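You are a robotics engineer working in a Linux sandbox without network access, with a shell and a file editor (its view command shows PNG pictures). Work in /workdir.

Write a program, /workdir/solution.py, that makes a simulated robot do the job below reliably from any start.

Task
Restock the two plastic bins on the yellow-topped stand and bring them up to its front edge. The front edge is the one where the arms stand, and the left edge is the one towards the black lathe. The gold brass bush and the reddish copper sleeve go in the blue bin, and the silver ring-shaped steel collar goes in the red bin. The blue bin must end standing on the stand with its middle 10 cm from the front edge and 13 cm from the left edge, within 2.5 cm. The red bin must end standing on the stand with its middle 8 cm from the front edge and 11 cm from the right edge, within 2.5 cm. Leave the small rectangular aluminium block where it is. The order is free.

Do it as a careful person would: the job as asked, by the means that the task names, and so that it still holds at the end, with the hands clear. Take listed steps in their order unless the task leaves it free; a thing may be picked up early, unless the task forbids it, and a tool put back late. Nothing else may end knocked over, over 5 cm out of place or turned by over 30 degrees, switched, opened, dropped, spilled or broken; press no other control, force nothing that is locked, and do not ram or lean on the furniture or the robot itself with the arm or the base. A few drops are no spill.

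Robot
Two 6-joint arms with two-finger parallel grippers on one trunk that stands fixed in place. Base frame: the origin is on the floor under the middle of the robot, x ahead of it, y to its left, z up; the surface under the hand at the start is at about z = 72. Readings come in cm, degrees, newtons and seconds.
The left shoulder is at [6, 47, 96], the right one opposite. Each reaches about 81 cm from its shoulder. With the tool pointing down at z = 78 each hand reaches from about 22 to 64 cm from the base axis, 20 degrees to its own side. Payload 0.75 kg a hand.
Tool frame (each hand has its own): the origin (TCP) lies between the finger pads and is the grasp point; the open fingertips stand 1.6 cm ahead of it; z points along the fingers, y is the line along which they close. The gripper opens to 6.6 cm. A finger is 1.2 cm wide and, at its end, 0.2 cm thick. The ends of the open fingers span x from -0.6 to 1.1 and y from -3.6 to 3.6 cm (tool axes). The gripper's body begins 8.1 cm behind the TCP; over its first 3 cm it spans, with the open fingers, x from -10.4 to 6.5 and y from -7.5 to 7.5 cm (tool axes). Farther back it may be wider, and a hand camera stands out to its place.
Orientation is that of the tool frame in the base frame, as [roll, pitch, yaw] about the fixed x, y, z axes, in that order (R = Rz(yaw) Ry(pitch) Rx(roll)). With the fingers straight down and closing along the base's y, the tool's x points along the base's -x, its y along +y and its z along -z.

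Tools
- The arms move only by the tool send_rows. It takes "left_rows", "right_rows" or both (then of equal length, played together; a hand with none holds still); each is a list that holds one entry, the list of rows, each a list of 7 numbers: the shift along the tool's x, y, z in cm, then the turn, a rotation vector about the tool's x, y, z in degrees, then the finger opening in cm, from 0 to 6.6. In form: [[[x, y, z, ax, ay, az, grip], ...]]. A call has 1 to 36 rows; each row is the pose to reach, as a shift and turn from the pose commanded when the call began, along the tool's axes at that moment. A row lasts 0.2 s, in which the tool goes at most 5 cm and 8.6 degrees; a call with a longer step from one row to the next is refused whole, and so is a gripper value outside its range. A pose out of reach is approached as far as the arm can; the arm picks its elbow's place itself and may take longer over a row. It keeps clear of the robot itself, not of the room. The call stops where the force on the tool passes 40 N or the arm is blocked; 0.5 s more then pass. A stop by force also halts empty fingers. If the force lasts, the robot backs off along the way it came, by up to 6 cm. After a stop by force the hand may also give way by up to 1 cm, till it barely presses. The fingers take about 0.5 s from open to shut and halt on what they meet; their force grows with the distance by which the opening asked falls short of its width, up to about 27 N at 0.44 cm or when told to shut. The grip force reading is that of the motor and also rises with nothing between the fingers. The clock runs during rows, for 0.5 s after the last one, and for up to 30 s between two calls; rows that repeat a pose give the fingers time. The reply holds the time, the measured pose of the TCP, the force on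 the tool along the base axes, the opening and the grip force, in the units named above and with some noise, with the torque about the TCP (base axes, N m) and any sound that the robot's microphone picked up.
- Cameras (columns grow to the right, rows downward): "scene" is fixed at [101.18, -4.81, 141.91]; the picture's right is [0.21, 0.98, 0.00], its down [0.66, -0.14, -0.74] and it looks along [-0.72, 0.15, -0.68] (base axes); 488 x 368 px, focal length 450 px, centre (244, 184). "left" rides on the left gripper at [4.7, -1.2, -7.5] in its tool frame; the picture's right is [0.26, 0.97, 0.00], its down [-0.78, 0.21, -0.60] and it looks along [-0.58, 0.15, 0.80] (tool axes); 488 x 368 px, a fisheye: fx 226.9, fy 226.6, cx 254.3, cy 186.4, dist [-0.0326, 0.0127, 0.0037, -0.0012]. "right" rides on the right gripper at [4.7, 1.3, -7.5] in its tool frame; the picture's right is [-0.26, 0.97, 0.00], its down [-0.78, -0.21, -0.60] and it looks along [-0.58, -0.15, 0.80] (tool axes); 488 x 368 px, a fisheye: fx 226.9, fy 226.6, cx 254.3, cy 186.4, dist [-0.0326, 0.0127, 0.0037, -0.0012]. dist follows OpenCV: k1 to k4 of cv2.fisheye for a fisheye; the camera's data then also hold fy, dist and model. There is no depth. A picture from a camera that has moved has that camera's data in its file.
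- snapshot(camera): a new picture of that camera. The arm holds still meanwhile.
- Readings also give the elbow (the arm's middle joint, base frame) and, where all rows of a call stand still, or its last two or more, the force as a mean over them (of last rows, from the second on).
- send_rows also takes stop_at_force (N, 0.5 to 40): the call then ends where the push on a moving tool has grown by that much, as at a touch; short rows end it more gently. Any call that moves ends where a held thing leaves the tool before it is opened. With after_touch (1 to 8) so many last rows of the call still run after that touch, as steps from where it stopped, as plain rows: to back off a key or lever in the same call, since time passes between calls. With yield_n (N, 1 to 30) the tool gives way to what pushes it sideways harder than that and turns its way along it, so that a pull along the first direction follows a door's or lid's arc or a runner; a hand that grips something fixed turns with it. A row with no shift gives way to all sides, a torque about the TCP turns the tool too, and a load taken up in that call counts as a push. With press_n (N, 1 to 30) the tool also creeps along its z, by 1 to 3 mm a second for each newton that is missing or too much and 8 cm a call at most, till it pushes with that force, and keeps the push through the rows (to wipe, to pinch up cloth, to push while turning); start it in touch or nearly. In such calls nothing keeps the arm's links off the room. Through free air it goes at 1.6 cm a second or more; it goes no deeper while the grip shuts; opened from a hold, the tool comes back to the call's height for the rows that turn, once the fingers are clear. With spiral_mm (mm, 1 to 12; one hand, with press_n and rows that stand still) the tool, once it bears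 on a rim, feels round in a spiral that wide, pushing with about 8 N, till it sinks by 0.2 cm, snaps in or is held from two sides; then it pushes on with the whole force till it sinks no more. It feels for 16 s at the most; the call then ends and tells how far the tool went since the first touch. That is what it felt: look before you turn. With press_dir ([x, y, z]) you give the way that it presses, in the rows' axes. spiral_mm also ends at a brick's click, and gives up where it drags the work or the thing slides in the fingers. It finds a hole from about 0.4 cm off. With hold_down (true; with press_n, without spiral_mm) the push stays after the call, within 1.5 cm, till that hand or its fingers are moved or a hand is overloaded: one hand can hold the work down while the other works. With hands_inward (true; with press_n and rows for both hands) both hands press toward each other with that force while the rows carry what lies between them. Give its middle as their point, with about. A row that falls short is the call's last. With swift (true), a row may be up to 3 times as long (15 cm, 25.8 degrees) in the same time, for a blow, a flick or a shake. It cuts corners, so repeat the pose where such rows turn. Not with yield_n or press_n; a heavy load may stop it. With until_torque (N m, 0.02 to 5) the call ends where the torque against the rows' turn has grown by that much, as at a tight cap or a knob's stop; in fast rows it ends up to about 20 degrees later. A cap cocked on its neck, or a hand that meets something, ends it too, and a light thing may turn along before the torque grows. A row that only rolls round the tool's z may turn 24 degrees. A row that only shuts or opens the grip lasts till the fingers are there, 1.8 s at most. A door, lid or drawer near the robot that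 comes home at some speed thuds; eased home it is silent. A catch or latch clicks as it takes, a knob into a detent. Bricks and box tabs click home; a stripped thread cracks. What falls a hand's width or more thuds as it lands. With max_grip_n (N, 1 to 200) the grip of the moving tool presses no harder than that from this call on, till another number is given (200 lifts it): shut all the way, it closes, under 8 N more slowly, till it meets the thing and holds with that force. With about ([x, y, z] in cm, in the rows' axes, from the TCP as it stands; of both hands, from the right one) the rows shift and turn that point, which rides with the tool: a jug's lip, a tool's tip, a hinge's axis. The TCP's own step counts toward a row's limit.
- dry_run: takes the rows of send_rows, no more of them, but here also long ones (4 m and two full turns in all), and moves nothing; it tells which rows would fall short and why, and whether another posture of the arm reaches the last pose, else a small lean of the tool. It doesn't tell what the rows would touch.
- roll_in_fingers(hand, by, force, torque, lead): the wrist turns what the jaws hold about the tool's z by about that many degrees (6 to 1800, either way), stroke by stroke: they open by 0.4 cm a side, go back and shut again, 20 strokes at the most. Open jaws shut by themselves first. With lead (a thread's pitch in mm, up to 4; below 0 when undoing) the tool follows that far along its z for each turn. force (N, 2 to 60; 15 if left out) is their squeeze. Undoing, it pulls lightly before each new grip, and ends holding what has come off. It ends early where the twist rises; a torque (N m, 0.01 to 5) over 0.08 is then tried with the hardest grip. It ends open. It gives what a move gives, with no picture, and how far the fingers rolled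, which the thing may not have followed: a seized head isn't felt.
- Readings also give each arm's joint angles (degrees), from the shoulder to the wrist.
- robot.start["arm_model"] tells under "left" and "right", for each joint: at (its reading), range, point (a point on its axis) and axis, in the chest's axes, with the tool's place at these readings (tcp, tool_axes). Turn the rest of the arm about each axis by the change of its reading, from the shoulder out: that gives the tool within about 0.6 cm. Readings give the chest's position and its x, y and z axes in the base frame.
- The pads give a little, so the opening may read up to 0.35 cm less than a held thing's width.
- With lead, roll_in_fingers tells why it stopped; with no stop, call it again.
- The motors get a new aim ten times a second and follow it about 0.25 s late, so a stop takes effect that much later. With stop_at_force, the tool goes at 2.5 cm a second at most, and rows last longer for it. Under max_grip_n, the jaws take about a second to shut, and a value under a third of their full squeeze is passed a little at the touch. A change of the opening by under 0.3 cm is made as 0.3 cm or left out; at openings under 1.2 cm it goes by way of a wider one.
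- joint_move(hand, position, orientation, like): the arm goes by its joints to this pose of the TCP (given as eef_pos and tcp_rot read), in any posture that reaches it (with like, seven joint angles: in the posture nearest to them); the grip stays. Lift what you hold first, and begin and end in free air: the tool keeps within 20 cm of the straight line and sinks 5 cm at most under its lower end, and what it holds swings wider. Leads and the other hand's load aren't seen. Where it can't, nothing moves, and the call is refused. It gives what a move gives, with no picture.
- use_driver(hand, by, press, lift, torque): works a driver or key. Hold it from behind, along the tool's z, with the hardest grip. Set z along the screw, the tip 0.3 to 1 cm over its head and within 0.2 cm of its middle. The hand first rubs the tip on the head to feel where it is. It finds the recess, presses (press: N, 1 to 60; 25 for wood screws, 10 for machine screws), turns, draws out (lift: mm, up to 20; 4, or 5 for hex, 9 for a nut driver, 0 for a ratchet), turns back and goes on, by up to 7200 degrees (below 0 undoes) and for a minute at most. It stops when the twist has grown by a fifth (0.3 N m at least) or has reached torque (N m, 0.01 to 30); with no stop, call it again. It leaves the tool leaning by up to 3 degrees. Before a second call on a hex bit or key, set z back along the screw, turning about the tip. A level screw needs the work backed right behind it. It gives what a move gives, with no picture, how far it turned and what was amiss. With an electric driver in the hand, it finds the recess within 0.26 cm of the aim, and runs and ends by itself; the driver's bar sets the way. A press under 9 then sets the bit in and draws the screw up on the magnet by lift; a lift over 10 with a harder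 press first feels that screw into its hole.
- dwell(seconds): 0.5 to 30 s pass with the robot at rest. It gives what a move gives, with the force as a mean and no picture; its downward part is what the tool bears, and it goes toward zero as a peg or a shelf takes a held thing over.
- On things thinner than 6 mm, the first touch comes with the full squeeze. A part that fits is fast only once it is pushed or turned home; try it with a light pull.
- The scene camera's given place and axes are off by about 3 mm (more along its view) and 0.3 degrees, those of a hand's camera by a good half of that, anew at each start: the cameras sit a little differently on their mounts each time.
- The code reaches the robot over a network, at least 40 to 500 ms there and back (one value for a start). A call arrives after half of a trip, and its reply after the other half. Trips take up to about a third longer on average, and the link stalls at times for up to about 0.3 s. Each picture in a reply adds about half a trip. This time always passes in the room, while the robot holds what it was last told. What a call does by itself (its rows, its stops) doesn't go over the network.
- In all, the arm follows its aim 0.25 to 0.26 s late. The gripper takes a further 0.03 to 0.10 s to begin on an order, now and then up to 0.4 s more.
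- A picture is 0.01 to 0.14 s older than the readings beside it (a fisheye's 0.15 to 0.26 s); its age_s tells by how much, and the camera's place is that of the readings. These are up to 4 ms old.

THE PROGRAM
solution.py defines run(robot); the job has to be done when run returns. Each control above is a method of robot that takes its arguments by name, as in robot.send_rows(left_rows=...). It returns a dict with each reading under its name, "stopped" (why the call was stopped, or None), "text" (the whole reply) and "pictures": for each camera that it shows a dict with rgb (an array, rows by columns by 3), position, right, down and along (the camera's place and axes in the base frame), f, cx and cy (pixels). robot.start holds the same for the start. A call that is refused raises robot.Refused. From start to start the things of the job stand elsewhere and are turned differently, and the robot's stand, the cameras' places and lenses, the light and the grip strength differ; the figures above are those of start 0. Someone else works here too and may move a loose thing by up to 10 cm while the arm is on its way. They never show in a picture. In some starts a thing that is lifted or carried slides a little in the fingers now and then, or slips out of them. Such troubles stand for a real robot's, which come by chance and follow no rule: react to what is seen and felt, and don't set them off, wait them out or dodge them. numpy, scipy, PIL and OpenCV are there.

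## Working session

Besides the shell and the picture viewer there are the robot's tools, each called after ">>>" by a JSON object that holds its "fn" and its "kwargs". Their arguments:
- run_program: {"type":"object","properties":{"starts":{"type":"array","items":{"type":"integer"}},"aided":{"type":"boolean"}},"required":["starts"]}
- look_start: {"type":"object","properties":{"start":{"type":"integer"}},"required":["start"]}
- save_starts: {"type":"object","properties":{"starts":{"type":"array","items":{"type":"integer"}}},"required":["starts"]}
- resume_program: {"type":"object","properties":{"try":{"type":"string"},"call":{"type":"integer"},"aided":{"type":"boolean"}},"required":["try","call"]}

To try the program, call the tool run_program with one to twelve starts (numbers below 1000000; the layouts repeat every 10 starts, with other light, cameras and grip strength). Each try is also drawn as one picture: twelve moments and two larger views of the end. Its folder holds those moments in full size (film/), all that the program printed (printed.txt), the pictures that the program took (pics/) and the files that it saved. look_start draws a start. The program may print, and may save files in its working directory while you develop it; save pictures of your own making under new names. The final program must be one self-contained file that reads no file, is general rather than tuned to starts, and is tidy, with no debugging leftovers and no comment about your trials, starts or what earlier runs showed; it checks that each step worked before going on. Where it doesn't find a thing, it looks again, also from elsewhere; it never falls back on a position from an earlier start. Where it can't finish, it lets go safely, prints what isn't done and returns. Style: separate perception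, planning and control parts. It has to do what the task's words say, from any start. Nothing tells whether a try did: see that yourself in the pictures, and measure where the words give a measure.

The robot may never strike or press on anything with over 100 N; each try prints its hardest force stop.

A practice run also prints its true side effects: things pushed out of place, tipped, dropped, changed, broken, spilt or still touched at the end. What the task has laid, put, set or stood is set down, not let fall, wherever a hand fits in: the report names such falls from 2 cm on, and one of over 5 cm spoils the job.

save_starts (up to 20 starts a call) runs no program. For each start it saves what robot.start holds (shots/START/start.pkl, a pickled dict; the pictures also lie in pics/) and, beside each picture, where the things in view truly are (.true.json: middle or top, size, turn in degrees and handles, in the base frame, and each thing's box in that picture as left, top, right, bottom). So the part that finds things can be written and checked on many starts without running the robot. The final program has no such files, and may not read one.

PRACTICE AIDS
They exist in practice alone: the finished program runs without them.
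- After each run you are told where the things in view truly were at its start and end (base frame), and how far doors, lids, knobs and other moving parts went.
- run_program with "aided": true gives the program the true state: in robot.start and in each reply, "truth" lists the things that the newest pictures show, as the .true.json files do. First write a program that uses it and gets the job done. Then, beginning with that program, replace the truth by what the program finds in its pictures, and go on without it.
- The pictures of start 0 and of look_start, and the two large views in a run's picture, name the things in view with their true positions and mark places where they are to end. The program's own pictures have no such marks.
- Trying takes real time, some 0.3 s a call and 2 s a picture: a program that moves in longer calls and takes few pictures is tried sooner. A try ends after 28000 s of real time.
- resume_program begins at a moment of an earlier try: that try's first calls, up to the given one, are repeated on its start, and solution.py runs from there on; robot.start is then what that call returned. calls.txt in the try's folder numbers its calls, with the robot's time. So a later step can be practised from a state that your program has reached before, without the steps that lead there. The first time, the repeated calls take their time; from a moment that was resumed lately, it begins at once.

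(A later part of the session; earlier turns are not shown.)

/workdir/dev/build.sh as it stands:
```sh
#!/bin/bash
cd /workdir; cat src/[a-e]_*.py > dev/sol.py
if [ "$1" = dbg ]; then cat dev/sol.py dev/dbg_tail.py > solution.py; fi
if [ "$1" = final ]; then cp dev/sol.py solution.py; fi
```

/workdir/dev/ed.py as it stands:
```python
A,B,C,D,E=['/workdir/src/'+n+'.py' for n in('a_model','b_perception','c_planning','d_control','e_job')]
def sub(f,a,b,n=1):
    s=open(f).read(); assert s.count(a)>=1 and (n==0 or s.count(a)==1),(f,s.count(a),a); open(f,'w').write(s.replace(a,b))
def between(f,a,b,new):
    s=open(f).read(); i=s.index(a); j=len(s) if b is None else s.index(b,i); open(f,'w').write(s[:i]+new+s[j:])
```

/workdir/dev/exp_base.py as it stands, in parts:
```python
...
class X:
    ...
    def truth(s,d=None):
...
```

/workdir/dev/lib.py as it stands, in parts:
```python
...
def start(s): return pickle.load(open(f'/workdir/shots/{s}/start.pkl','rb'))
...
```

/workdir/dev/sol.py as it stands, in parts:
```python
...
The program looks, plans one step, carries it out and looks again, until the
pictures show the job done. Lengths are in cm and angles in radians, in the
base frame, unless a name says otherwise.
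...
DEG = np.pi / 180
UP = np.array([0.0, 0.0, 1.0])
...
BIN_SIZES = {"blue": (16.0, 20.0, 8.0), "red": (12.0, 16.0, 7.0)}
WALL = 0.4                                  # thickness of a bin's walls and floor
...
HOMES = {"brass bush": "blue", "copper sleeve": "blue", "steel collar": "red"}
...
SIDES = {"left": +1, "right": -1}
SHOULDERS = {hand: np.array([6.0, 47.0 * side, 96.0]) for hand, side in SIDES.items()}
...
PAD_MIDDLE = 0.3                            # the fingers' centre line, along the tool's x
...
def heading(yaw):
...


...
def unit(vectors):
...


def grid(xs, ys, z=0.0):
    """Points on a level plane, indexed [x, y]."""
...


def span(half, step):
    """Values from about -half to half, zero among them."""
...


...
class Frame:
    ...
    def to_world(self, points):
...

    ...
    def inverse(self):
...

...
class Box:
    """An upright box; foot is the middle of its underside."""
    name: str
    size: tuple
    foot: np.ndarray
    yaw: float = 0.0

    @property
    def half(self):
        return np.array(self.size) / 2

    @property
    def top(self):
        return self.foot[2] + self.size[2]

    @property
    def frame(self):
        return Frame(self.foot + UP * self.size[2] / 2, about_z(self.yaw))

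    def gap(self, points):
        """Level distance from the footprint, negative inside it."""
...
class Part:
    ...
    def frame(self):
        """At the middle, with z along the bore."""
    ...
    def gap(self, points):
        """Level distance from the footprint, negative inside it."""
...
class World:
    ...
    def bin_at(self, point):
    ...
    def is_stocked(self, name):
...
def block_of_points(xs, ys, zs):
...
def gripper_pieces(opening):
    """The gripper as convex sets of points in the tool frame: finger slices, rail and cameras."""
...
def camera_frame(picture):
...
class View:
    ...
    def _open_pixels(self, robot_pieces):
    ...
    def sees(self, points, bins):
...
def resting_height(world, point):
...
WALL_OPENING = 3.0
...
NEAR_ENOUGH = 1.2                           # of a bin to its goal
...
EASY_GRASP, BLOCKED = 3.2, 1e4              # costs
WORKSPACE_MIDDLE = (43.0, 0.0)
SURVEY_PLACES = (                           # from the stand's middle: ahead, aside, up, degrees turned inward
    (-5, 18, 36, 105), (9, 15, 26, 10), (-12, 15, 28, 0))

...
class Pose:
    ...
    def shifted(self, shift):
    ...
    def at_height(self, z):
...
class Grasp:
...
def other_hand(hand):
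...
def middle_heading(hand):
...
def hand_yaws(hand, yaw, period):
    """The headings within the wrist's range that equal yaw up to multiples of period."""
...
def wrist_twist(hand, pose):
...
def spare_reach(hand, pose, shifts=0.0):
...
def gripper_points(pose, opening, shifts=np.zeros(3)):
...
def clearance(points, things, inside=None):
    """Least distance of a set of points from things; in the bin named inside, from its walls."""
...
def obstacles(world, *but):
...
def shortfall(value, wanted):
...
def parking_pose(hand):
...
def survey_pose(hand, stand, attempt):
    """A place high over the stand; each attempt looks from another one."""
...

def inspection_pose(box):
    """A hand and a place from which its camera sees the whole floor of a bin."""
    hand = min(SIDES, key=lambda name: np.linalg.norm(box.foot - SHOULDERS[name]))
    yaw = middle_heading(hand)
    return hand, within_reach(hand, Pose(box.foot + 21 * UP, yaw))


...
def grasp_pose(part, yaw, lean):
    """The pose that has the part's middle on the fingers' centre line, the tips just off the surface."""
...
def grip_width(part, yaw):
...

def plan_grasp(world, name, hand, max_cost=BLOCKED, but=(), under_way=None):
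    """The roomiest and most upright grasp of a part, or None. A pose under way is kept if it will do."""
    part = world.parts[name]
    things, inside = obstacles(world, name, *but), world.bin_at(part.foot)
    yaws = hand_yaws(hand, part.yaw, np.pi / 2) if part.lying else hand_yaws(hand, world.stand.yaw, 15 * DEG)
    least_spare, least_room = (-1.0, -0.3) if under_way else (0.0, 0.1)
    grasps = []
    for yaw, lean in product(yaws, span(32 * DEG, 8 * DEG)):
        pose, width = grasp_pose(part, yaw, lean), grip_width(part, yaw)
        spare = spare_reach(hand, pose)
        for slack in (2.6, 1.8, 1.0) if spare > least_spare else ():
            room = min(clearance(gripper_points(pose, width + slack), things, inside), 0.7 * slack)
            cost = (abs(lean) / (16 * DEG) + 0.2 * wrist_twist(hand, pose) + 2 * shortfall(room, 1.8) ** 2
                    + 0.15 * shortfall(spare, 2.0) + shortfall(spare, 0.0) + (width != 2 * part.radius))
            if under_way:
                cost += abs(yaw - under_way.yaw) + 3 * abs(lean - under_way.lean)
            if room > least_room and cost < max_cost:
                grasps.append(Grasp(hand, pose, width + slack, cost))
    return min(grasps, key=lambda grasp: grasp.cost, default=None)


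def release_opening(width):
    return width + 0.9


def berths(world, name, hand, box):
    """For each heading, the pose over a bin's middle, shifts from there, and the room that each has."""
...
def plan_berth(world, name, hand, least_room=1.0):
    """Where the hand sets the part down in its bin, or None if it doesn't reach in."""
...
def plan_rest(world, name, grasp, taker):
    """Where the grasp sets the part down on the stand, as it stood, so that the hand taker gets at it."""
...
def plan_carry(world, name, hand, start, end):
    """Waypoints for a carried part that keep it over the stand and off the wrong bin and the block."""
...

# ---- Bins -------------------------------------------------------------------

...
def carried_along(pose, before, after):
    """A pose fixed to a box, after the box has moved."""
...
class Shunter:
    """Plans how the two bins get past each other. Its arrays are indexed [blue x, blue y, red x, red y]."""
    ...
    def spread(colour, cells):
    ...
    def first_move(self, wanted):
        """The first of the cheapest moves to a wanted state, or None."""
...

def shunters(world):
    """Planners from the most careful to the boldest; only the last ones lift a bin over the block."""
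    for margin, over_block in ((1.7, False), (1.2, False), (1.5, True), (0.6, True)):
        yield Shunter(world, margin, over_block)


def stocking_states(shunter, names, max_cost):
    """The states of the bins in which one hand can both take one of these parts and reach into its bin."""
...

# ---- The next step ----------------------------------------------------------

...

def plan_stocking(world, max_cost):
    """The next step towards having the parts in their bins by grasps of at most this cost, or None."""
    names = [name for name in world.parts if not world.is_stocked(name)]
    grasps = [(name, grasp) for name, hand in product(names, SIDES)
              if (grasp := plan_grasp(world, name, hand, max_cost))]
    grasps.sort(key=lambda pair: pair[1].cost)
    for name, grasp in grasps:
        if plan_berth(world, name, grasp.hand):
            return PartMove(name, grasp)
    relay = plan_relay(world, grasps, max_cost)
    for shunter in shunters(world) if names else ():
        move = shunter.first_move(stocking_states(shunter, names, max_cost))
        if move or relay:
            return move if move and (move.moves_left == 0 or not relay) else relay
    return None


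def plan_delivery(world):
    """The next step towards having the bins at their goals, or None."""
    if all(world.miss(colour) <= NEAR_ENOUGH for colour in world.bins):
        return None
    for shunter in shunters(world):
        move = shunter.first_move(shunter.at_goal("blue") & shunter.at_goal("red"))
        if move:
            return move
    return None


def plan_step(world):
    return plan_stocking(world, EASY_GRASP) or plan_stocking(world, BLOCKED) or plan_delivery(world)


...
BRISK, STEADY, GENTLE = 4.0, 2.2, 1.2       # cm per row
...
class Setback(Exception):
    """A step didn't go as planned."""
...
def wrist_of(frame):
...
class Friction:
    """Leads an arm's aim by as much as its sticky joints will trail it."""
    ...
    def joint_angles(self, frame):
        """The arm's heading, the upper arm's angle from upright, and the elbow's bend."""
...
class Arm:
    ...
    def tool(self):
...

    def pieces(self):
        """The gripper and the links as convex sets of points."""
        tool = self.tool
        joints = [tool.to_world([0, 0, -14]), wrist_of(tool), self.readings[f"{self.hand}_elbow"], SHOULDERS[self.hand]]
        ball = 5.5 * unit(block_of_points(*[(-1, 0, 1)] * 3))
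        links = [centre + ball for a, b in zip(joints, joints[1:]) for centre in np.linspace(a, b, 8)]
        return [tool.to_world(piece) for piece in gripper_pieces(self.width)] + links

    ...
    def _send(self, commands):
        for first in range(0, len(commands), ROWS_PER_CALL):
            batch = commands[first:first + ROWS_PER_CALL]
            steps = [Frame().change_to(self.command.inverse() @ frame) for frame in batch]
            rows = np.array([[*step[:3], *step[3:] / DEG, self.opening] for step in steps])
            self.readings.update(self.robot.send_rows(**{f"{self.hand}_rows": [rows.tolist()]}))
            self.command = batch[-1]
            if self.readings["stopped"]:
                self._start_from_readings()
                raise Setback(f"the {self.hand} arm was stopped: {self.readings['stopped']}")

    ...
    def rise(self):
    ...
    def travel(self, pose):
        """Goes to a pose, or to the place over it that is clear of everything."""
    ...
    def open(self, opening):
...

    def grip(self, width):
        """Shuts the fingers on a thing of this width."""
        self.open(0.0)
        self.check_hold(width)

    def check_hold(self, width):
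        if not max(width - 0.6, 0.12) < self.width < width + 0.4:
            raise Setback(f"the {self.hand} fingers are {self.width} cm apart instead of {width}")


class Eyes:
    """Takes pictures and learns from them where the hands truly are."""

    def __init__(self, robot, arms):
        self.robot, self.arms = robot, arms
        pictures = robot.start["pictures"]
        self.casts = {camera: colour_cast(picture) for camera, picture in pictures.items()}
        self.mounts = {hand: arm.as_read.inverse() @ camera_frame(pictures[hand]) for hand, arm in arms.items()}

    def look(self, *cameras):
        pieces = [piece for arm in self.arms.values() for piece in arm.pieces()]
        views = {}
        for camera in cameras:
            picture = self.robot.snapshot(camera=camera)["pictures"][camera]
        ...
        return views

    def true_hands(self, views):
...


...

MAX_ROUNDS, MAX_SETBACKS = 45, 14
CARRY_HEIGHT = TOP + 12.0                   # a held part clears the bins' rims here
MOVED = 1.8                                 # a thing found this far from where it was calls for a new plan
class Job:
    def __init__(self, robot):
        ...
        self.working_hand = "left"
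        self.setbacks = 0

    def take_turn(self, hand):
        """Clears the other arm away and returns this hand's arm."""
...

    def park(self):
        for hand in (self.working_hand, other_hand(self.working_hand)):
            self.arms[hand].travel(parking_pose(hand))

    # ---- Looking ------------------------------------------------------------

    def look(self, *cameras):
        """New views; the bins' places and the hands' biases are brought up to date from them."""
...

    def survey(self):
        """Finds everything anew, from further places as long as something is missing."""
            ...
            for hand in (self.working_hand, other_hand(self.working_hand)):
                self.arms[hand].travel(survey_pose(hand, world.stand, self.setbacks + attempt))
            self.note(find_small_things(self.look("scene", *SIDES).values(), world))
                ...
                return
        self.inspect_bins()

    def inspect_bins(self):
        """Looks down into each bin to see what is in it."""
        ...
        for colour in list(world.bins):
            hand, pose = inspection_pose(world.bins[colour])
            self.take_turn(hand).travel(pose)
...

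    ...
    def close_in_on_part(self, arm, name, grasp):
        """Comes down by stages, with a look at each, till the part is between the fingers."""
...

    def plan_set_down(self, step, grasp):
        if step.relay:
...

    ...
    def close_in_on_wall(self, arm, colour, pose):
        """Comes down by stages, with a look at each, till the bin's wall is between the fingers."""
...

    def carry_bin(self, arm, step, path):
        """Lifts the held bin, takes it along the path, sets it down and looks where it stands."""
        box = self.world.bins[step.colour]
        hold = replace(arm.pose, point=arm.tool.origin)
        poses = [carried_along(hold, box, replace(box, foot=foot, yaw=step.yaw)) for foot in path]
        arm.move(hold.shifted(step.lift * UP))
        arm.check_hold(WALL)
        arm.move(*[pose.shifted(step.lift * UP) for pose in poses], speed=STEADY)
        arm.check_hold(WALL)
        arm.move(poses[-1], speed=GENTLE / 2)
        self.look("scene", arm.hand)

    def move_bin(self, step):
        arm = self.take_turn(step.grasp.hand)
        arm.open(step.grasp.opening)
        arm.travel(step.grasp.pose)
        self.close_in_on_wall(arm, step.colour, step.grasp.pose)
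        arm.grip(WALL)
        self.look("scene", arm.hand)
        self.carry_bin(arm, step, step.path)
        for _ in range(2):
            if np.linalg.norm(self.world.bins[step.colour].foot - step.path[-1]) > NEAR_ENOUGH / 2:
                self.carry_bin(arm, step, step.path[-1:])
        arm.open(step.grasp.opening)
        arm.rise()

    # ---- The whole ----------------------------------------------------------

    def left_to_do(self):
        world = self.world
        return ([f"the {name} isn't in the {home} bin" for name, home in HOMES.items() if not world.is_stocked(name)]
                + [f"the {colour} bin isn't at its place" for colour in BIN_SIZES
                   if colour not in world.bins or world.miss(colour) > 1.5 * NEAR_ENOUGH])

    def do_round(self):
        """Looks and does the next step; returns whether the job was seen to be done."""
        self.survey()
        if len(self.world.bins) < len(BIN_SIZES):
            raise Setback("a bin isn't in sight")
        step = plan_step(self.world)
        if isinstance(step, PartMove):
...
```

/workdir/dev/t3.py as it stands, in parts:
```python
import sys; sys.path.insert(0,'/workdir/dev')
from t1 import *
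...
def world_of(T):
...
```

```bash
cd /workdir/dev && python - <<'X'
from ed import *
between(C,"def plan_grasp(","def release_opening",'''def part_grasps(world, name, hand, max_cost=BLOCKED, but=(), under_way=None):
    """A hand's best grasp of a part for each heading, roomy and upright ones first.

    With a pose under way, those like it come first and the limits are looser.
    """
    part = world.parts[name]
    things, inside = obstacles(world, name, *but), world.bin_at(part.foot)
    yaws = hand_yaws(hand, part.yaw, np.pi / 2) if part.lying else hand_yaws(hand, world.stand.yaw, 15 * DEG)
    least_spare, least_room = (-1.0, -0.3) if under_way else (0.0, 0.1)
    best = {}
    for yaw, lean in product(yaws, span(32 * DEG, 8 * DEG)):
        pose, width = grasp_pose(part, yaw, lean), grip_width(part, yaw)
        spare = spare_reach(hand, pose)
        for slack in (2.6, 1.8, 1.0) if spare > least_spare else ():
            room = min(clearance(gripper_points(pose, width + slack), things, inside), 0.7 * slack)
            cost = (abs(lean) / (16 * DEG) + 0.2 * wrist_twist(hand, pose) + 2 * shortfall(room, 1.8) ** 2
                    + 0.15 * shortfall(spare, 2.0) + shortfall(spare, 0.0) + (width != 2 * part.radius))
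            if under_way:
                cost += abs(yaw - under_way.yaw) + 3 * abs(lean - under_way.lean)
            if room > least_room and cost < (best[yaw].cost if yaw in best else max_cost):
                best[yaw] = Grasp(hand, pose, width + slack, cost)
    return sorted(best.values(), key=lambda grasp: grasp.cost)


def plan_grasp(world, name, hand, max_cost=BLOCKED, under_way=None):
    return next(iter(part_grasps(world, name, hand, max_cost, under_way=under_way)), None)


''')
between(C,"def shunters(","# ---- The next step",'''def stocking_states(shunter, name, hand, max_cost):
    """The states of the bins in which a hand can both take a part and reach into its bin."""
    world, home = shunter.world, shunter.places[HOMES[name]]
    takes, puts = np.zeros(shunter.apart.shape, bool), np.zeros(home.travel.shape, bool)
    if world.bin_at(world.parts[name].foot):
        return takes
    for grasp in part_grasps(world, name, hand, max_cost - 0.7, but=BIN_SIZES):
        blue, red = (clearance(gripper_points(grasp.pose, grasp.opening, -places.shifts), [places.square])
                     for places in shunter.places.values())
        takes |= shunter.spread("blue", blue > 1.3) & shunter.spread("red", red > 1.3)
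    takes[shunter.start] = False
    for pose, shifts, room in berths(world, name, hand, home.box) if takes.any() else ():
        puts |= (spare_reach(hand, pose, home.shifts[:, :, None] + shifts[room > 1.3]) > 0.2).any(axis=-1)
    return takes & shunter.spread(HOMES[name], puts)


''')
sub(C,'''    for shunter in shunters(world) if names else ():
        move = shunter.first_move(stocking_states(shunter, names, max_cost))
''','''    for manner in manners if names else ():
        shunter = Shunter(world, *manner)
        states = [stocking_states(shunter, name, hand, max_cost) for name, hand in product(names, SIDES)]
        move = shunter.first_move(np.any(states, axis=0))
''')
sub(C,"def plan_stocking(world, max_cost):","def plan_stocking(world, max_cost, manners):")
sub(C,'''    for shunter in shunters(world):
''','''    for manner in CAREFUL + BOLD:
        shunter = Shunter(world, *manner)
''')
sub(C,"    return plan_stocking(world, EASY_GRASP) or plan_stocking(world, BLOCKED) or plan_delivery(world)","""    return (plan_stocking(world, EASY_GRASP, CAREFUL) or plan_stocking(world, BLOCKED, CAREFUL + BOLD)
            or plan_delivery(world))""")
sub(C,"WORKSPACE_MIDDLE = ","""CAREFUL = ((1.7, False), (1.2, False))      # a moving bin's margin, and whether it may pass over the block
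BOLD = ((1.5, True), (0.6, True))
WORKSPACE_MIDDLE = """)

# job: safe put-back
between(E,"    def plan_set_down(","    # ---- Bins ---",'''    def carry_part(self, arm, step, grasp):
        """Lifts the held part, takes it to its place with a fresh look there, and lowers it."""
        world, name, hand = self.world, step.name, arm.hand
        arm.move(arm.pose.at_height(CARRY_HEIGHT), speed=STEADY)
        for looks in range(4):
            arm.check_hold()
            target = (plan_rest(world, name, grasp, other_hand(hand)) if step.relay
                      else plan_berth(world, name, hand, least_room=0.3))
            target = target or plan_rest(world, name, grasp, hand) or grasp.pose
            over = target.at_height(CARRY_HEIGHT)
            if looks and np.linalg.norm(over.point - arm.pose.point) < 2 * MOVED:
                break
            arm.move(*plan_carry(world, name, hand, arm.pose, over), speed=STEADY)
            self.look("scene", hand)
        arm.move(over, target)
        arm.check_hold()

    def move_part(self, step):
        world, name = self.world, step.name
        arm = self.reach_over(step.grasp)
        grasp = self.close_in_on_part(arm, name, step.grasp)
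        part = world.parts[name]
        arm.grip(grip_width(part, grasp.pose.yaw))
        try:
            self.carry_part(arm, step, grasp)
        except Setback:
            del world.parts[name]
            if arm.is_holding:
                arm.travel(grasp.pose)
                arm.move(grasp.pose)
            raise
        foot = arm.tool.to_world([PAD_MIDDLE, 0, 1])
        world.parts[name] = replace(part, foot=np.append(foot[:2], resting_height(world, foot)))
        arm.let_go()

''')
sub(E,'''    def park(self):''','''    def reach_over(self, grasp):
        arm = self.take_turn(grasp.hand)
        arm.open(grasp.opening)
        arm.travel(grasp.pose)
        return arm

    def park(self):''')
between(E,"    def carry_bin(",None,'''    def carry_bin(self, arm, step, path):
        """Lifts the held bin, takes it along the path, sets it down and looks where it stands."""
        box = self.world.bins[step.colour]
        hold = replace(arm.pose, point=arm.tool.origin).at_height(step.grasp.pose.point[2])
        poses = [carried_along(hold, box, replace(box, foot=foot, yaw=step.yaw)) for foot in path]
        arm.move(hold.shifted(step.lift * UP))
        arm.check_hold()
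        arm.move(*[pose.shifted(step.lift * UP) for pose in poses], speed=STEADY)
        arm.check_hold()
        arm.move(poses[-1], speed=GENTLE / 2)
        self.look("scene", arm.hand)

    def move_bin(self, step):
        arm = self.reach_over(step.grasp)
        self.close_in_on_wall(arm, step.colour, step.grasp.pose)
        arm.grip(WALL)
        try:
            self.look("scene", arm.hand)
            for path in (step.path, step.path[-1:], step.path[-1:]):
                self.carry_bin(arm, step, path)
                if np.linalg.norm(self.world.bins[step.colour].foot - path[-1]) < NEAR_ENOUGH / 2:
                    break
        except Setback:
            if arm.is_holding:
                arm.move(arm.pose.at_height(step.grasp.pose.point[2]))
            raise
        arm.open(WALL_OPENING)
        arm.rise()

    # ---- The whole ----------------------------------------------------------

    def left_to_do(self):
        world = self.world
        parts = [f"the {name} isn't in the {HOMES[name]} bin" for name in HOMES if not world.is_stocked(name)]
        bins = [f"the {colour} bin isn't at its place" for colour in BIN_SIZES
                if colour not in world.bins or world.miss(colour) > 1.5 * NEAR_ENOUGH]
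        return ", ".join(parts + bins)

    def do_round(self, first_place):
        """Looks and does the next step; returns whether the job was seen to be done."""
        self.arms[self.working_hand].let_go()
        self.survey(first_place)
        if len(self.world.bins) < len(BIN_SIZES):
            raise Setback("a bin isn't in sight")
        step = plan_step(self.world)
        if isinstance(step, PartMove):
            self.move_part(step)
        elif isinstance(step, BinMove):
            self.move_bin(step)
        else:
            self.inspect_bins(first_place)
            if self.left_to_do():
                raise Setback(self.left_to_do())
        return step is None

    def work(self):
        setbacks = 0
        for _ in range(MAX_ROUNDS):
            try:
                if setbacks == MAX_SETBACKS or self.do_round(max(setbacks - 1, 0)):
                    return
                setbacks = 0
            except Setback as setback:
                print(f"Looking again: {setback}")
                setbacks += 1

    def run(self):
        try:
            self.park()
            self.work()
        finally:
            self.park()
            left = self.left_to_do()
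            print(f"Not done: {left}." if left else "Both bins are stocked and stand at the front edge.")


def run(robot):
    Job(robot).run()
''')
sub(E,'''            self.arms[hand].travel(parking_pose(hand))

    # ---- Looking''','''            with suppress(Setback):
                self.arms[hand].let_go()
                self.arms[hand].travel(parking_pose(hand))

    # ---- Looking''')
sub(E,"        self.setbacks = 0\n","")
sub(E,"MAX_ROUNDS, MAX_SETBACKS = 45, 14\n","MAX_ROUNDS = 40\nMAX_SETBACKS = 8                            # in a row\n")
sub(E,"TOP + 12.0 ","TOP + 12.8 ")
sub(E,"def survey(self):","def survey(self, first_place):")
sub(E,"self.setbacks + attempt","first_place + attempt")
sub(E,"        self.inspect_bins()\n","        self.inspect_bins(first_place)\n")
sub(E,"def inspect_bins(self):","def inspect_bins(self, attempt):")
sub(E,"inspection_pose(world.bins[colour])","inspection_pose(world.bins[colour], attempt)")
sub(C,'''def inspection_pose(box):''','''def inspection_pose(box, attempt):''')
sub(C,'''    yaw = middle_heading(hand)
    return hand, within''','''    yaw = middle_heading(hand) + (0, 50, -50)[attempt % 3] * DEG
    return hand, within''')
between(D,"    def grip(","class Eyes",'''    def grip(self, width):
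        """Shuts the fingers on a thing of this width."""
        self.open(0.0)
        if not self.is_holding or abs(self.width - width) > 0.6:
            raise Setback(f"the {self.hand} fingers shut to {self.width} cm instead of {width}")

    def check_hold(self):
        if not self.is_holding:
            raise Setback(f"the {self.hand} hand has lost its load")

    def let_go(self):
        if self.opening == 0:
            self.open(max(release_opening(self.width), WALL_OPENING))
        self.rise()


''')
sub(D,'''    def pieces(self):''','''    @property
    def is_holding(self):
        return self.opening == 0 and self.width > 0.12

    def pieces(self):''')
sub(D,'''            self.readings.update(self.robot.send_rows(**{f"{self.hand}_rows": [rows.tolist()]}))
''','''            try:
                self.readings.update(self.robot.send_rows(**{f"{self.hand}_rows": [rows.tolist()]}))
            except self.robot.Refused as refusal:
                raise Setback(f"a move of the {self.hand} arm was refused: {refusal}") from refusal
''')
X
./build.sh dbg; export OMP_NUM_THREADS=1 OPENBLAS_NUM_THREADS=1; python t3.py 0 10 0 0
cat > /tmp/b.py <<'E'
import sys; sys.path.insert(0,'/workdir/dev')
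from t3 import *
from itertools import product
# coverage of survey places
class Lite(S.View):
    def __init__(s,p,frame,pcs):
        s.frame=frame; s.focal=np.array([p['f'],p.get('fy',p['f'])]); s.centre=np.array([p['cx'],p['cy']]); s.fisheye=p['dist'] if p.get('model')=='fisheye' else None; s.rgb=p['rgb']; s.open=s._open_pixels(pcs)
D=[start(s) for s in range(10)]; Ws=[world_of({**truth(s+10),**truth(s)}) for s in range(10)]
M={h:tool(D[0],h).inverse()@S.camera_frame(D[0]['pictures'][h]) for h in S.SIDES}
HV={h:Lite(D[0]['pictures'][h],M[h],S.gripper_pieces(6.6)) for h in S.SIDES}
probe=np.array([[1,0,2],[-1,0,2],[0,1,.5],[0,-1,.5]]); ball=5.5*S.unit(S.block_of_points(*[(-1,0,1)]*3))
def cover(pl):
    S.SURVEY_PLACES=[pl]; out=[]
    for d,W in zip(D,Ws):
        c=W.stand.frame.to_world(S.grid(S.span(18,2),S.span(24,2),1.1)).reshape(-1,3); c=c[np.min([np.abs(b.gap(c)) for b in W.bins.values()],0)>1.4]
        pcs=[];V=[]
        for h in S.SIDES:
            T=S.survey_pose(h,W.stand,0).frame; HV[h].frame=T@M[h]; V.append(HV[h]); q=S.Friction(h).joint_angles(T)
            J=[T.to_world([0,0,-12]),S.wrist_of(T),S.SHOULDERS[h]+30.6*(np.sin(q[1])*S.heading(q[0])+np.cos(q[1])*S.UP)]
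            pcs+=[T.to_world(np.vstack(S.gripper_pieces(6.6)))]+[np.vstack([a+ball,b+ball]) for a,b in zip(J,J[1:])]
        p=d['pictures']['scene']; V.append(Lite(p,S.camera_frame(p),pcs))
        out.append(np.array([v.sees(c[:,None]+probe,W.bins.values()).all(1) for v in V]+[np.min([b.gap(c) for b in W.bins.values()],0)<0]))
    return np.hstack(out)
P=list(product((-14,-7,0,7,14),(15,22,32),(28,38),(-30,0,30,60,90,120)))
with Pool(2) as p: Cv=p.map(cover,P)
def rep(c): return f'any {c[:3].any(0)[~c[3]].mean():.2f} hand {c[:2].any(0)[~c[3]].mean():.2f} scene {c[2][~c[3]].mean():.2f} bins {c[:3].any(0)[c[3]].mean():.2f}'
for pl in((-5,18,36,105),(9,15,26,10),(-12,15,28,0)): print(pl,rep(cover(pl)))
miss=np.ones(Cv[0].shape[1])
for k in range(4):
    o=np.argsort([(miss*.15**c[:3].sum(0)).mean() for c in Cv])
    for i in o[:3]: print(k,P[i],rep(Cv[i]),'%.3f'%(miss*.15**Cv[i][:3].sum(0)).mean())
    miss=miss*.15**Cv[o[0]][:3].sum(0)
E
python /tmp/b.py
```

```text
0 True 10s st:L~16 B:Rx1>16,14 co:L B:Rx2>9,23 br:L B:Lx1>9,37 R:Lx4>G B:Lx1>G
1 True 6s co:L st:L B:Lx1>20,19 br:L B:Lx2>7,40 R:Lx4>G B:Lx1>G
2 True 7s br:R st:L~32 B:Rx1>26,7 co:R~8 B:Rx2>5,35 R:L~12x3>G B:Lx1>G
3 True 5s br:R st:L~8 co:R~16 R:Lx2>3,11 B:Rx4>G R:Rx1>G
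4 True 14s R:Lx1>26,42 st:L~24 B:R~22x1>25,9 co:R~24 B:Rx2>15,20 br:L R:Lx1>3,44 B:Lx3>21,43 R:Lx2>G B:Lx1>G
5 True 10s co:R R:Lx1>21,36 st:L~32 B:Rx1>20,9 br:R~16 R:Lx2>3,13 B:Rx1>21,19 B:L~12x2>G R:Rx1>G
6 True 9s br:R~8 B:Rx1>28,12 co:R~32 R:Lx2>21,40 st:L~24 R:R~22x2>4,8 B:Rx3>G R:Rx1>G
7 True 8s st:L B:R~12x3>22,20 br:L co:L~-16 B:Lx2>9,38 R:Lx4>G B:Lx1>G
8 True 9s st:L B:R~12x1>28,7 co:R~16 B:Rx1>22,8 br:R~24 R:Lx3>4,13 B:L~12x4>G R:Lx1>G
9 True 7s co:R~16 st:L~-16 B:Rx1>19,17 br:L B:Lx2>9,37 R:L~12x4>G B:Lx1>G
ok 10 of 10 steps 7.7
(-5, 18, 36, 105) any 0.99 hand 0.93 scene 0.85 bins 0.95
(9, 15, 26, 10) any 0.81 hand 0.39 scene 0.65 bins 0.95
(-12, 15, 28, 0) any 0.96 hand 0.82 scene 0.86 bins 0.92
0 (-7, 15, 38, 90) any 0.99 hand 0.92 scene 0.86 bins 0.97 0.042
0 (0, 15, 38, 120) any 1.00 hand 0.96 scene 0.85 bins 0.95 0.043
0 (0, 15, 38, 90) any 0.99 hand 0.90 scene 0.84 bins 0.96 0.044
1 (7, 22, 38, 90) any 0.97 hand 0.80 scene 0.78 bins 0.98 0.007
1 (14, 15, 38, 90) any 0.96 hand 0.79 scene 0.75 bins 0.98 0.007
1 (14, 22, 38, 90) any 0.94 hand 0.71 scene 0.74 bins 0.98 0.009
2 (0, 15, 38, 60) any 1.00 hand 0.91 scene 0.84 bins 0.96 0.003
2 (-14, 15, 38, 120) any 1.00 hand 0.97 scene 0.86 bins 0.95 0.004
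2 (0, 15, 38, 120) any 1.00 hand 0.96 scene 0.85 bins 0.95 0.004
3 (14, 32, 28, 90) any 0.86 hand 0.43 scene 0.72 bins 0.98 0.002
3 (14, 22, 28, 120) any 0.96 hand 0.90 scene 0.69 bins 0.94 0.002
3 (14, 32, 28, 120) any 0.95 hand 0.88 scene 0.73 bins 0.90 0.002
```

```bash
cd /workdir/dev && python - <<'X'
from ed import *
sub(C,"(-5, 18, 36, 105), (9, 15, 26, 10), (-12, 15, 28, 0))","(-4, 17, 37, 105), (-10, 17, 35, 55), (9, 22, 38, 100), (0, 32, 30, 110))")
X
./build.sh dbg
```

```text
(no output)
```

>>> {"fn": "run_program", "kwargs": {"starts": [6,9,10,11,12,13,14,15,16,17,18,19], "aided": true}}

```text
start 6: the program ran to its end; ended at 332 s after 219 calls; force stops 0; side effects: none; picture: runs/006_start6/film.png
truly, at the start (base frame, cm): brass bush middle [36.4, 4.1, 73.2], turned -125.0 degrees; tray top [58.9, -14.5, 72.4], turned 0.0 degrees; copper sleeve middle [43.9, 7.9, 73.6], turned -29.0 degrees; steel collar middle [30.9, -11.8, 72.9], turned 64.0 degrees; tray top [57.9, 12.5, 72.4], turned 0.0 degrees; parts bin middle [58.9, -14.5, 76.0], turned 0.0 degrees; yellow stand top top [45.0, -5.0, 72.0], turned -90.0 degrees; parts bin middle [57.9, 12.5, 75.5], turned 0.0 degrees; aluminium block middle [61.0, -0.6, 73.0], turned -90.0 degrees
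truly, at the end (base frame, cm): brass bush middle [32.1, 3.3, 73.6], turned 173.0 degrees; tray top [35.0, 6.7, 72.4], turned -1.0 degrees; copper sleeve middle [33.7, 7.6, 74.0], turned -39.0 degrees; steel collar middle [34.1, -18.8, 73.3], turned 135.0 degrees; tray top [33.3, -19.0, 72.4], turned 0.0 degrees; parts bin middle [35.0, 6.7, 76.0], turned -1.0 degrees; yellow stand top top [45.0, -5.0, 72.0], turned -90.0 degrees; parts bin middle [33.3, -19.0, 75.5], turned 0.0 degrees
Both bins are stocked and stand at the front edge.

start 9: the program ran to its end; ended at 285 s after 169 calls; force stops 0; side effects: none; picture: runs/006_start9/film.png
truly, at the start (base frame, cm): brass bush middle [27.8, 27.5, 73.2], turned -135.0 degrees; tray top [47.7, -11.6, 72.4], turned 0.0 degrees; copper sleeve middle [28.8, 11.3, 73.6], turned 177.0 degrees; steel collar middle [23.1, 3.0, 72.9], turned -100.0 degrees; tray top [50.2, 20.9, 72.4], turned 0.0 degrees; parts bin middle [47.7, -11.6, 76.0], turned 0.0 degrees; yellow stand top top [40.0, 5.0, 72.0], turned -90.0 degrees; parts bin middle [50.2, 20.9, 75.5], turned 0.0 degrees; aluminium block middle [56.0, 9.0, 73.0], turned -90.0 degrees
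truly, at the end (base frame, cm): brass bush middle [28.5, 20.3, 73.6], turned 180.0 degrees; tray top [29.8, 17.0, 72.4], turned 0.0 degrees; copper sleeve middle [29.4, 14.1, 74.0], turned 148.0 degrees; steel collar middle [27.7, -8.5, 73.3], turned -102.0 degrees; tray top [28.2, -8.7, 72.4], turned 0.0 degrees; parts bin middle [29.8, 17.0, 76.0], turned 0.0 degrees; yellow stand top top [40.0, 5.0, 72.0], turned -90.0 degrees; parts bin middle [28.2, -8.7, 75.5], turned 0.0 degrees
Both bins are stocked and stand at the front edge.

start 10: the program ran to its end; ended at 352 s after 230 calls; force stops 0; side effects: none; picture: runs/006_start10/film.png
truly, at the start (base frame, cm): brass bush middle [42.9, 9.8, 73.2], turned -102.0 degrees; tray top [47.4, -6.5, 72.4], turned 0.0 degrees; copper sleeve middle [35.5, 22.0, 73.6], turned 169.0 degrees; steel collar middle [30.6, -10.9, 72.9], turned 76.0 degrees; tray top [50.0, 24.2, 72.4], turned 0.0 degrees; parts bin middle [47.4, -6.5, 76.0], turned 0.0 degrees; yellow stand top top [40.0, 5.0, 72.0], turned -90.0 degrees; parts bin middle [50.0, 24.2, 75.5], turned 0.0 degrees; aluminium block middle [56.0, 11.8, 73.0], turned -90.0 degrees
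truly, at the end (base frame, cm): brass bush middle [26.0, 11.7, 73.6], turned 7.0 degrees; tray top [29.0, 17.0, 72.4], turned 1.0 degrees; copper sleeve middle [27.7, 21.5, 74.0], turned 126.0 degrees; steel collar middle [28.4, -8.5, 73.3], turned 137.0 degrees; tray top [28.2, -8.6, 72.4], turned 0.0 degrees; parts bin middle [29.0, 17.0, 76.0], turned 1.0 degrees; yellow stand top top [40.0, 5.0, 72.0], turned -90.0 degrees; parts bin middle [28.2, -8.6, 75.5], turned 0.0 degrees
Looking again: the left arm was stopped: stopped in row 5 (left hand): the held thing left the tool; the commanded pose is now the measured one
Looking again: the left arm was stopped: stopped in row 5 (left hand): the held thing left the tool; the commanded pose is now the measured one
Both bins are stocked and stand at the front edge.

start 11: the program ran to its end; ended at 341 s after 212 calls; force stops 0; side effects: none; picture: runs/006_start11/film.png
truly, at the start (base frame, cm): brass bush middle [36.9, 21.1, 73.2], turned 155.0 degrees; tray top [50.5, 2.1, 72.4], turned 0.0 degrees; copper sleeve middle [30.2, 25.0, 73.6], turned -59.0 degrees; steel collar middle [42.7, 15.9, 72.9], turned 105.0 degrees; tray top [55.7, 28.8, 72.4], turned 0.0 degrees; parts bin middle [50.5, 2.1, 76.0], turned 0.0 degrees; yellow stand top top [45.0, 10.0, 72.0], turned -90.0 degrees; parts bin middle [55.7, 28.8, 75.5], turned 0.0 degrees
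truly, at the end (base frame, cm): brass bush middle [33.9, 20.9, 73.6], turned 109.0 degrees; tray top [35.3, 22.1, 72.4], turned 0.0 degrees; copper sleeve middle [34.0, 26.4, 74.0], turned -104.0 degrees; steel collar middle [32.2, -3.9, 73.3], turned 179.0 degrees; parts bin middle [35.3, 22.1, 76.0], turned 0.0 degrees; yellow stand top top [45.0, 10.0, 72.0], turned -90.0 degrees; parts bin middle [32.7, -4.1, 75.5], turned 0.0 degrees
Both bins are stocked and stand at the front edge.

start 12: the program ran to its end; ended at 333 s after 203 calls; force stops 0; side effects: none; picture: runs/006_start12/film.png
truly, at the start (base frame, cm): brass bush middle [27.5, -1.6, 73.2], turned -146.0 degrees; tray top [56.4, -11.1, 72.4], turned 0.0 degrees; copper sleeve middle [36.4, 3.2, 73.6], turned -113.0 degrees; steel collar middle [43.6, -7.5, 72.9], turned 119.0 degrees; tray top [54.6, 15.0, 72.4], turned 0.0 degrees; parts bin middle [56.4, -11.1, 76.0], turned 0.0 degrees; yellow stand top top [45.0, 5.0, 72.0], turned -90.0 degrees; parts bin middle [54.6, 15.0, 75.5], turned 0.0 degrees; aluminium block middle [61.0, 3.2, 73.0], turned -90.0 degrees
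truly, at the end (base frame, cm): brass bush middle [32.2, 13.7, 73.6], turned 164.0 degrees; tray top [35.4, 16.9, 72.4], turned 0.0 degrees; copper sleeve middle [32.5, 19.6, 74.0], turned -173.0 degrees; steel collar middle [33.7, -8.2, 73.3], turned 169.0 degrees; parts bin middle [35.4, 16.9, 76.0], turned 0.0 degrees; yellow stand top top [45.0, 5.0, 72.0], turned -90.0 degrees; parts bin middle [33.0, -9.0, 75.5], turned 1.0 degrees
Looking again: the steel collar isn't where it was seen
Both bins are stocked and stand at the front edge.

start 13: the program ran to its end; ended at 297 s after 196 calls; force stops 0; side effects: none; picture: runs/006_start13/film.png
truly, at the start (base frame, cm): brass bush middle [30.0, -5.7, 73.2], turned -92.0 degrees; tray top [48.9, -15.8, 72.4], turned 0.0 degrees; copper sleeve middle [39.0, 5.0, 73.6], turned 5.0 degrees; steel collar middle [38.6, -1.9, 72.9], turned 137.0 degrees; tray top [52.3, 16.4, 72.4], turned 0.0 degrees; parts bin middle [48.9, -15.8, 76.0], turned 0.0 degrees; yellow stand top top [45.0, 0.0, 72.0], turned -90.0 degrees; parts bin middle [52.3, 16.4, 75.5], turned 0.0 degrees; aluminium block middle [58.0, 1.5, 73.0], turned -90.0 degrees
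truly, at the end (base frame, cm): brass bush middle [35.4, 15.6, 73.6], turned 118.0 degrees; tray top [37.7, 11.8, 72.4], turned -141.0 degrees; copper sleeve middle [47.4, 9.3, 73.5], turned 129.0 degrees; steel collar middle [33.3, -14.3, 73.3], turned -163.0 degrees; tray top [33.3, -14.4, 72.4], turned 0.0 degrees; parts bin middle [37.7, 11.8, 76.0], turned -141.0 degrees; yellow stand top top [45.0, 0.0, 72.0], turned -90.0 degrees; parts bin middle [33.3, -14.4, 75.5], turned 0.0 degrees; aluminium block middle [58.0, 1.5, 73.0], turned -90.0 degrees
Looking again: the right arm was stopped: stopped in row 5 (right hand): the held thing left the tool; the commanded pose is now the measured one
Looking again: the left arm didn't get where it was sent
Looking again: the left arm didn't get where it was sent
Looking again: the left arm didn't get where it was sent
Looking again: the left arm didn't get where it was sent
Looking again: the left arm didn't get where it was sent
Looking again: the left arm didn't get where it was sent
Looking again: the left arm didn't get where it was sent
Looking again: the left arm didn't get where it was sent
Not done: the blue bin isn't at its place.

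start 14: the program ran to its end; ended at 385 s after 274 calls; force stops 0; side effects: none; picture: runs/006_start14/film.png
truly, at the start (base frame, cm): brass bush middle [39.2, 27.2, 73.2], turned -110.0 degrees; tray top [62.2, -9.9, 72.4], turned 0.0 degrees; copper sleeve middle [42.4, 5.5, 73.6], turned -138.0 degrees; steel collar middle [39.7, -8.0, 72.9], turned -133.0 degrees; tray top [62.1, 20.6, 72.4], turned 0.0 degrees; parts bin middle [62.2, -9.9, 76.0], turned 0.0 degrees; yellow stand top top [50.0, 5.0, 72.0], turned -90.0 degrees; parts bin middle [62.1, 20.6, 75.5], turned 0.0 degrees
truly, at the end (base frame, cm): brass bush middle [39.0, 21.6, 73.6], turned -166.0 degrees; tray top [40.3, 17.2, 72.4], turned 0.0 degrees; copper sleeve middle [36.9, 14.3, 74.0], turned 162.0 degrees; steel collar middle [37.8, -8.4, 73.3], turned -85.0 degrees; parts bin middle [40.3, 17.2, 76.0], turned 0.0 degrees; yellow stand top top [50.0, 5.0, 72.0], turned -90.0 degrees; parts bin middle [37.8, -8.9, 75.5], turned 0.0 degrees
Looking again: the steel collar isn't where it was seen
Both bins are stocked and stand at the front edge.

start 15: the program ran to its end; ended at 427 s after 216 calls; force stops 0; side effects: none; picture: runs/006_start15/film.png
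truly, at the start (base frame, cm): brass bush middle [37.8, 5.9, 73.2], turned 27.0 degrees; tray top [57.4, -12.8, 72.4], turned 0.0 degrees; copper sleeve middle [31.9, -4.2, 73.6], turned -80.0 degrees; steel collar middle [39.2, -12.9, 72.9], turned 148.0 degrees; tray top [62.4, 20.3, 72.4], turned 0.0 degrees; parts bin middle [57.4, -12.8, 76.0], turned 0.0 degrees; yellow stand top top [50.0, 5.0, 72.0], turned -90.0 degrees; parts bin middle [62.4, 20.3, 75.5], turned 0.0 degrees; aluminium block middle [66.0, 1.9, 73.0], turned -90.0 degrees
truly, at the end (base frame, cm): brass bush middle [54.8, -16.0, 73.6], turned -39.0 degrees; tray top [57.4, -12.8, 72.4], turned 0.0 degrees; copper sleeve middle [45.3, -6.5, 73.1], turned -137.0 degrees; steel collar middle [48.6, 10.8, 73.3], turned 176.0 degrees; tray top [48.5, 11.3, 72.4], turned 0.0 degrees; parts bin middle [57.4, -12.8, 76.0], turned 0.0 degrees; yellow stand top top [50.0, 5.0, 72.0], turned -90.0 degrees; parts bin middle [48.5, 11.3, 75.5], turned 0.0 degrees
Looking again: the right arm was stopped: stopped in row 6 (right hand): the held thing left the tool; the commanded pose is now the measured one
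Looking again: the steel collar isn't where it was seen
Looking again: the copper sleeve isn't in the blue bin, the blue bin isn't at its place, the red bin isn't at its place
Looking again: the copper sleeve isn't in the blue bin, the blue bin isn't at its place, the red bin isn't at its place
Looking again: the copper sleeve isn't in the blue bin, the blue bin isn't at its place, the red bin isn't at its place
Looking again: the copper sleeve isn't in the blue bin, the blue bin isn't at its place, the red bin isn't at its place
Looking again: the copper sleeve isn't in the blue bin, the blue bin isn't at its place, the red bin isn't at its place
Looking again: the copper sleeve isn't in the blue bin, the blue bin isn't at its place, the red bin isn't at its place
Looking again: the copper sleeve isn't in the blue bin, the blue bin isn't at its place, the red bin isn't at its place
Looking again: the copper sleeve isn't in the blue bin, the blue bin isn't at its place, the red bin isn't at its place
Not done: the copper sleeve isn't in the blue bin, the blue bin isn't at its place, the red bin isn't at its place.

start 16: the program ran to its end; ended at 337 s after 217 calls; force stops 0; side effects: none; picture: runs/006_start16/film.png
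truly, at the start (base frame, cm): brass bush middle [36.4, 4.1, 73.2], turned -125.0 degrees; tray top [58.9, -14.5, 72.4], turned 0.0 degrees; copper sleeve middle [43.9, 7.9, 73.6], turned -29.0 degrees; steel collar middle [30.9, -11.8, 72.9], turned 64.0 degrees; tray top [57.9, 12.5, 72.4], turned 0.0 degrees; parts bin middle [58.9, -14.5, 76.0], turned 0.0 degrees; yellow stand top top [45.0, -5.0, 72.0], turned -90.0 degrees; parts bin middle [57.9, 12.5, 75.5], turned 0.0 degrees; aluminium block middle [61.0, -0.6, 73.0], turned -90.0 degrees
truly, at the end (base frame, cm): brass bush middle [32.4, 3.7, 73.6], turned 174.0 degrees; tray top [34.8, 6.8, 72.4], turned -1.0 degrees; copper sleeve middle [33.3, 8.6, 74.0], turned -48.0 degrees; steel collar middle [33.5, -18.7, 73.3], turned 129.0 degrees; parts bin middle [34.8, 6.8, 76.0], turned -1.0 degrees; yellow stand top top [45.0, -5.0, 72.0], turned -90.0 degrees; parts bin middle [33.3, -19.1, 75.5], turned 0.0 degrees
Both bins are stocked and stand at the front edge.

start 17: the program ran to its end; ended at 355 s after 213 calls; force stops 0; side effects: none; picture: runs/006_start17/film.png
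truly, at the start (base frame, cm): brass bush middle [27.5, 3.6, 73.2], turned 10.0 degrees; tray top [53.9, -2.9, 72.4], turned 0.0 degrees; copper sleeve middle [22.9, 18.4, 73.6], turned 143.0 degrees; steel collar middle [35.5, 3.1, 72.9], turned 140.0 degrees; tray top [55.4, 22.6, 72.4], turned 0.0 degrees; parts bin middle [53.9, -2.9, 76.0], turned 0.0 degrees; yellow stand top top [40.0, 5.0, 72.0], turned -90.0 degrees; parts bin middle [55.4, 22.6, 75.5], turned 0.0 degrees; aluminium block middle [56.0, 10.9, 73.0], turned -90.0 degrees
truly, at the end (base frame, cm): brass bush middle [28.9, 20.7, 73.6], turned -49.0 degrees; tray top [30.1, 16.9, 72.4], turned 0.0 degrees; copper sleeve middle [30.1, 14.5, 74.0], turned 94.0 degrees; steel collar middle [27.1, -9.0, 73.3], turned -163.0 degrees; tray top [27.5, -9.3, 72.4], turned -1.0 degrees; parts bin middle [30.1, 16.9, 76.0], turned 0.0 degrees; yellow stand top top [40.0, 5.0, 72.0], turned -90.0 degrees; parts bin middle [27.5, -9.3, 75.5], turned -1.0 degrees
Both bins are stocked and stand at the front edge.

start 18: the program ran to its end; ended at 336 s after 222 calls; force stops 0; side effects: none; picture: runs/006_start18/film.png
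truly, at the start (base frame, cm): brass bush middle [34.7, 11.6, 73.2], turned -144.0 degrees; tray top [54.0, -3.6, 72.4], turned 0.0 degrees; copper sleeve middle [39.3, 7.1, 73.6], turned -163.0 degrees; steel collar middle [41.1, 13.2, 72.9], turned 27.0 degrees; tray top [57.0, 25.4, 72.4], turned 0.0 degrees; parts bin middle [54.0, -3.6, 76.0], turned 0.0 degrees; yellow stand top top [45.0, 10.0, 72.0], turned -90.0 degrees; parts bin middle [57.0, 25.4, 75.5], turned 0.0 degrees; aluminium block middle [57.5, 11.5, 73.0], turned -90.0 degrees
truly, at the end (base frame, cm): brass bush middle [36.2, 17.8, 73.6], turned -178.0 degrees; tray top [34.8, 21.9, 72.4], turned -1.0 degrees; copper sleeve middle [31.7, 18.8, 74.0], turned 136.0 degrees; steel collar middle [32.7, -3.8, 73.3], turned -4.0 degrees; tray top [33.1, -4.1, 72.4], turned -1.0 degrees; parts bin middle [34.8, 21.9, 76.0], turned -1.0 degrees; yellow stand top top [45.0, 10.0, 72.0], turned -90.0 degrees; parts bin middle [33.1, -4.1, 75.5], turned -1.0 degrees
Both bins are stocked and stand at the front edge.

start 19: the program ran to its end; ended at 237 s after 167 calls; force stops 0; side effects: none; picture: runs/006_start19/film.png
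truly, at the start (base frame, cm): brass bush middle [27.8, 27.5, 73.2], turned -135.0 degrees; tray top [47.7, -11.6, 72.4], turned 0.0 degrees; copper sleeve middle [28.8, 11.3, 73.6], turned 177.0 degrees; steel collar middle [23.1, 3.0, 72.9], turned -100.0 degrees; tray top [50.2, 20.9, 72.4], turned 0.0 degrees; parts bin middle [47.7, -11.6, 76.0], turned 0.0 degrees; yellow stand top top [40.0, 5.0, 72.0], turned -90.0 degrees; parts bin middle [50.2, 20.9, 75.5], turned 0.0 degrees
truly, at the end (base frame, cm): brass bush middle [29.0, 20.7, 73.6], turned 178.0 degrees; tray top [30.3, 17.2, 72.4], turned 0.0 degrees; copper sleeve middle [29.8, 14.2, 74.0], turned 148.0 degrees; steel collar middle [28.2, -8.8, 73.3], turned -102.0 degrees; tray top [28.1, -9.0, 72.4], turned 1.0 degrees; parts bin middle [30.3, 17.2, 76.0], turned 0.0 degrees; yellow stand top top [40.0, 5.0, 72.0], turned -90.0 degrees; parts bin middle [28.1, -9.0, 75.5], turned 1.0 degrees
Both bins are stocked and stand at the front edge.
```

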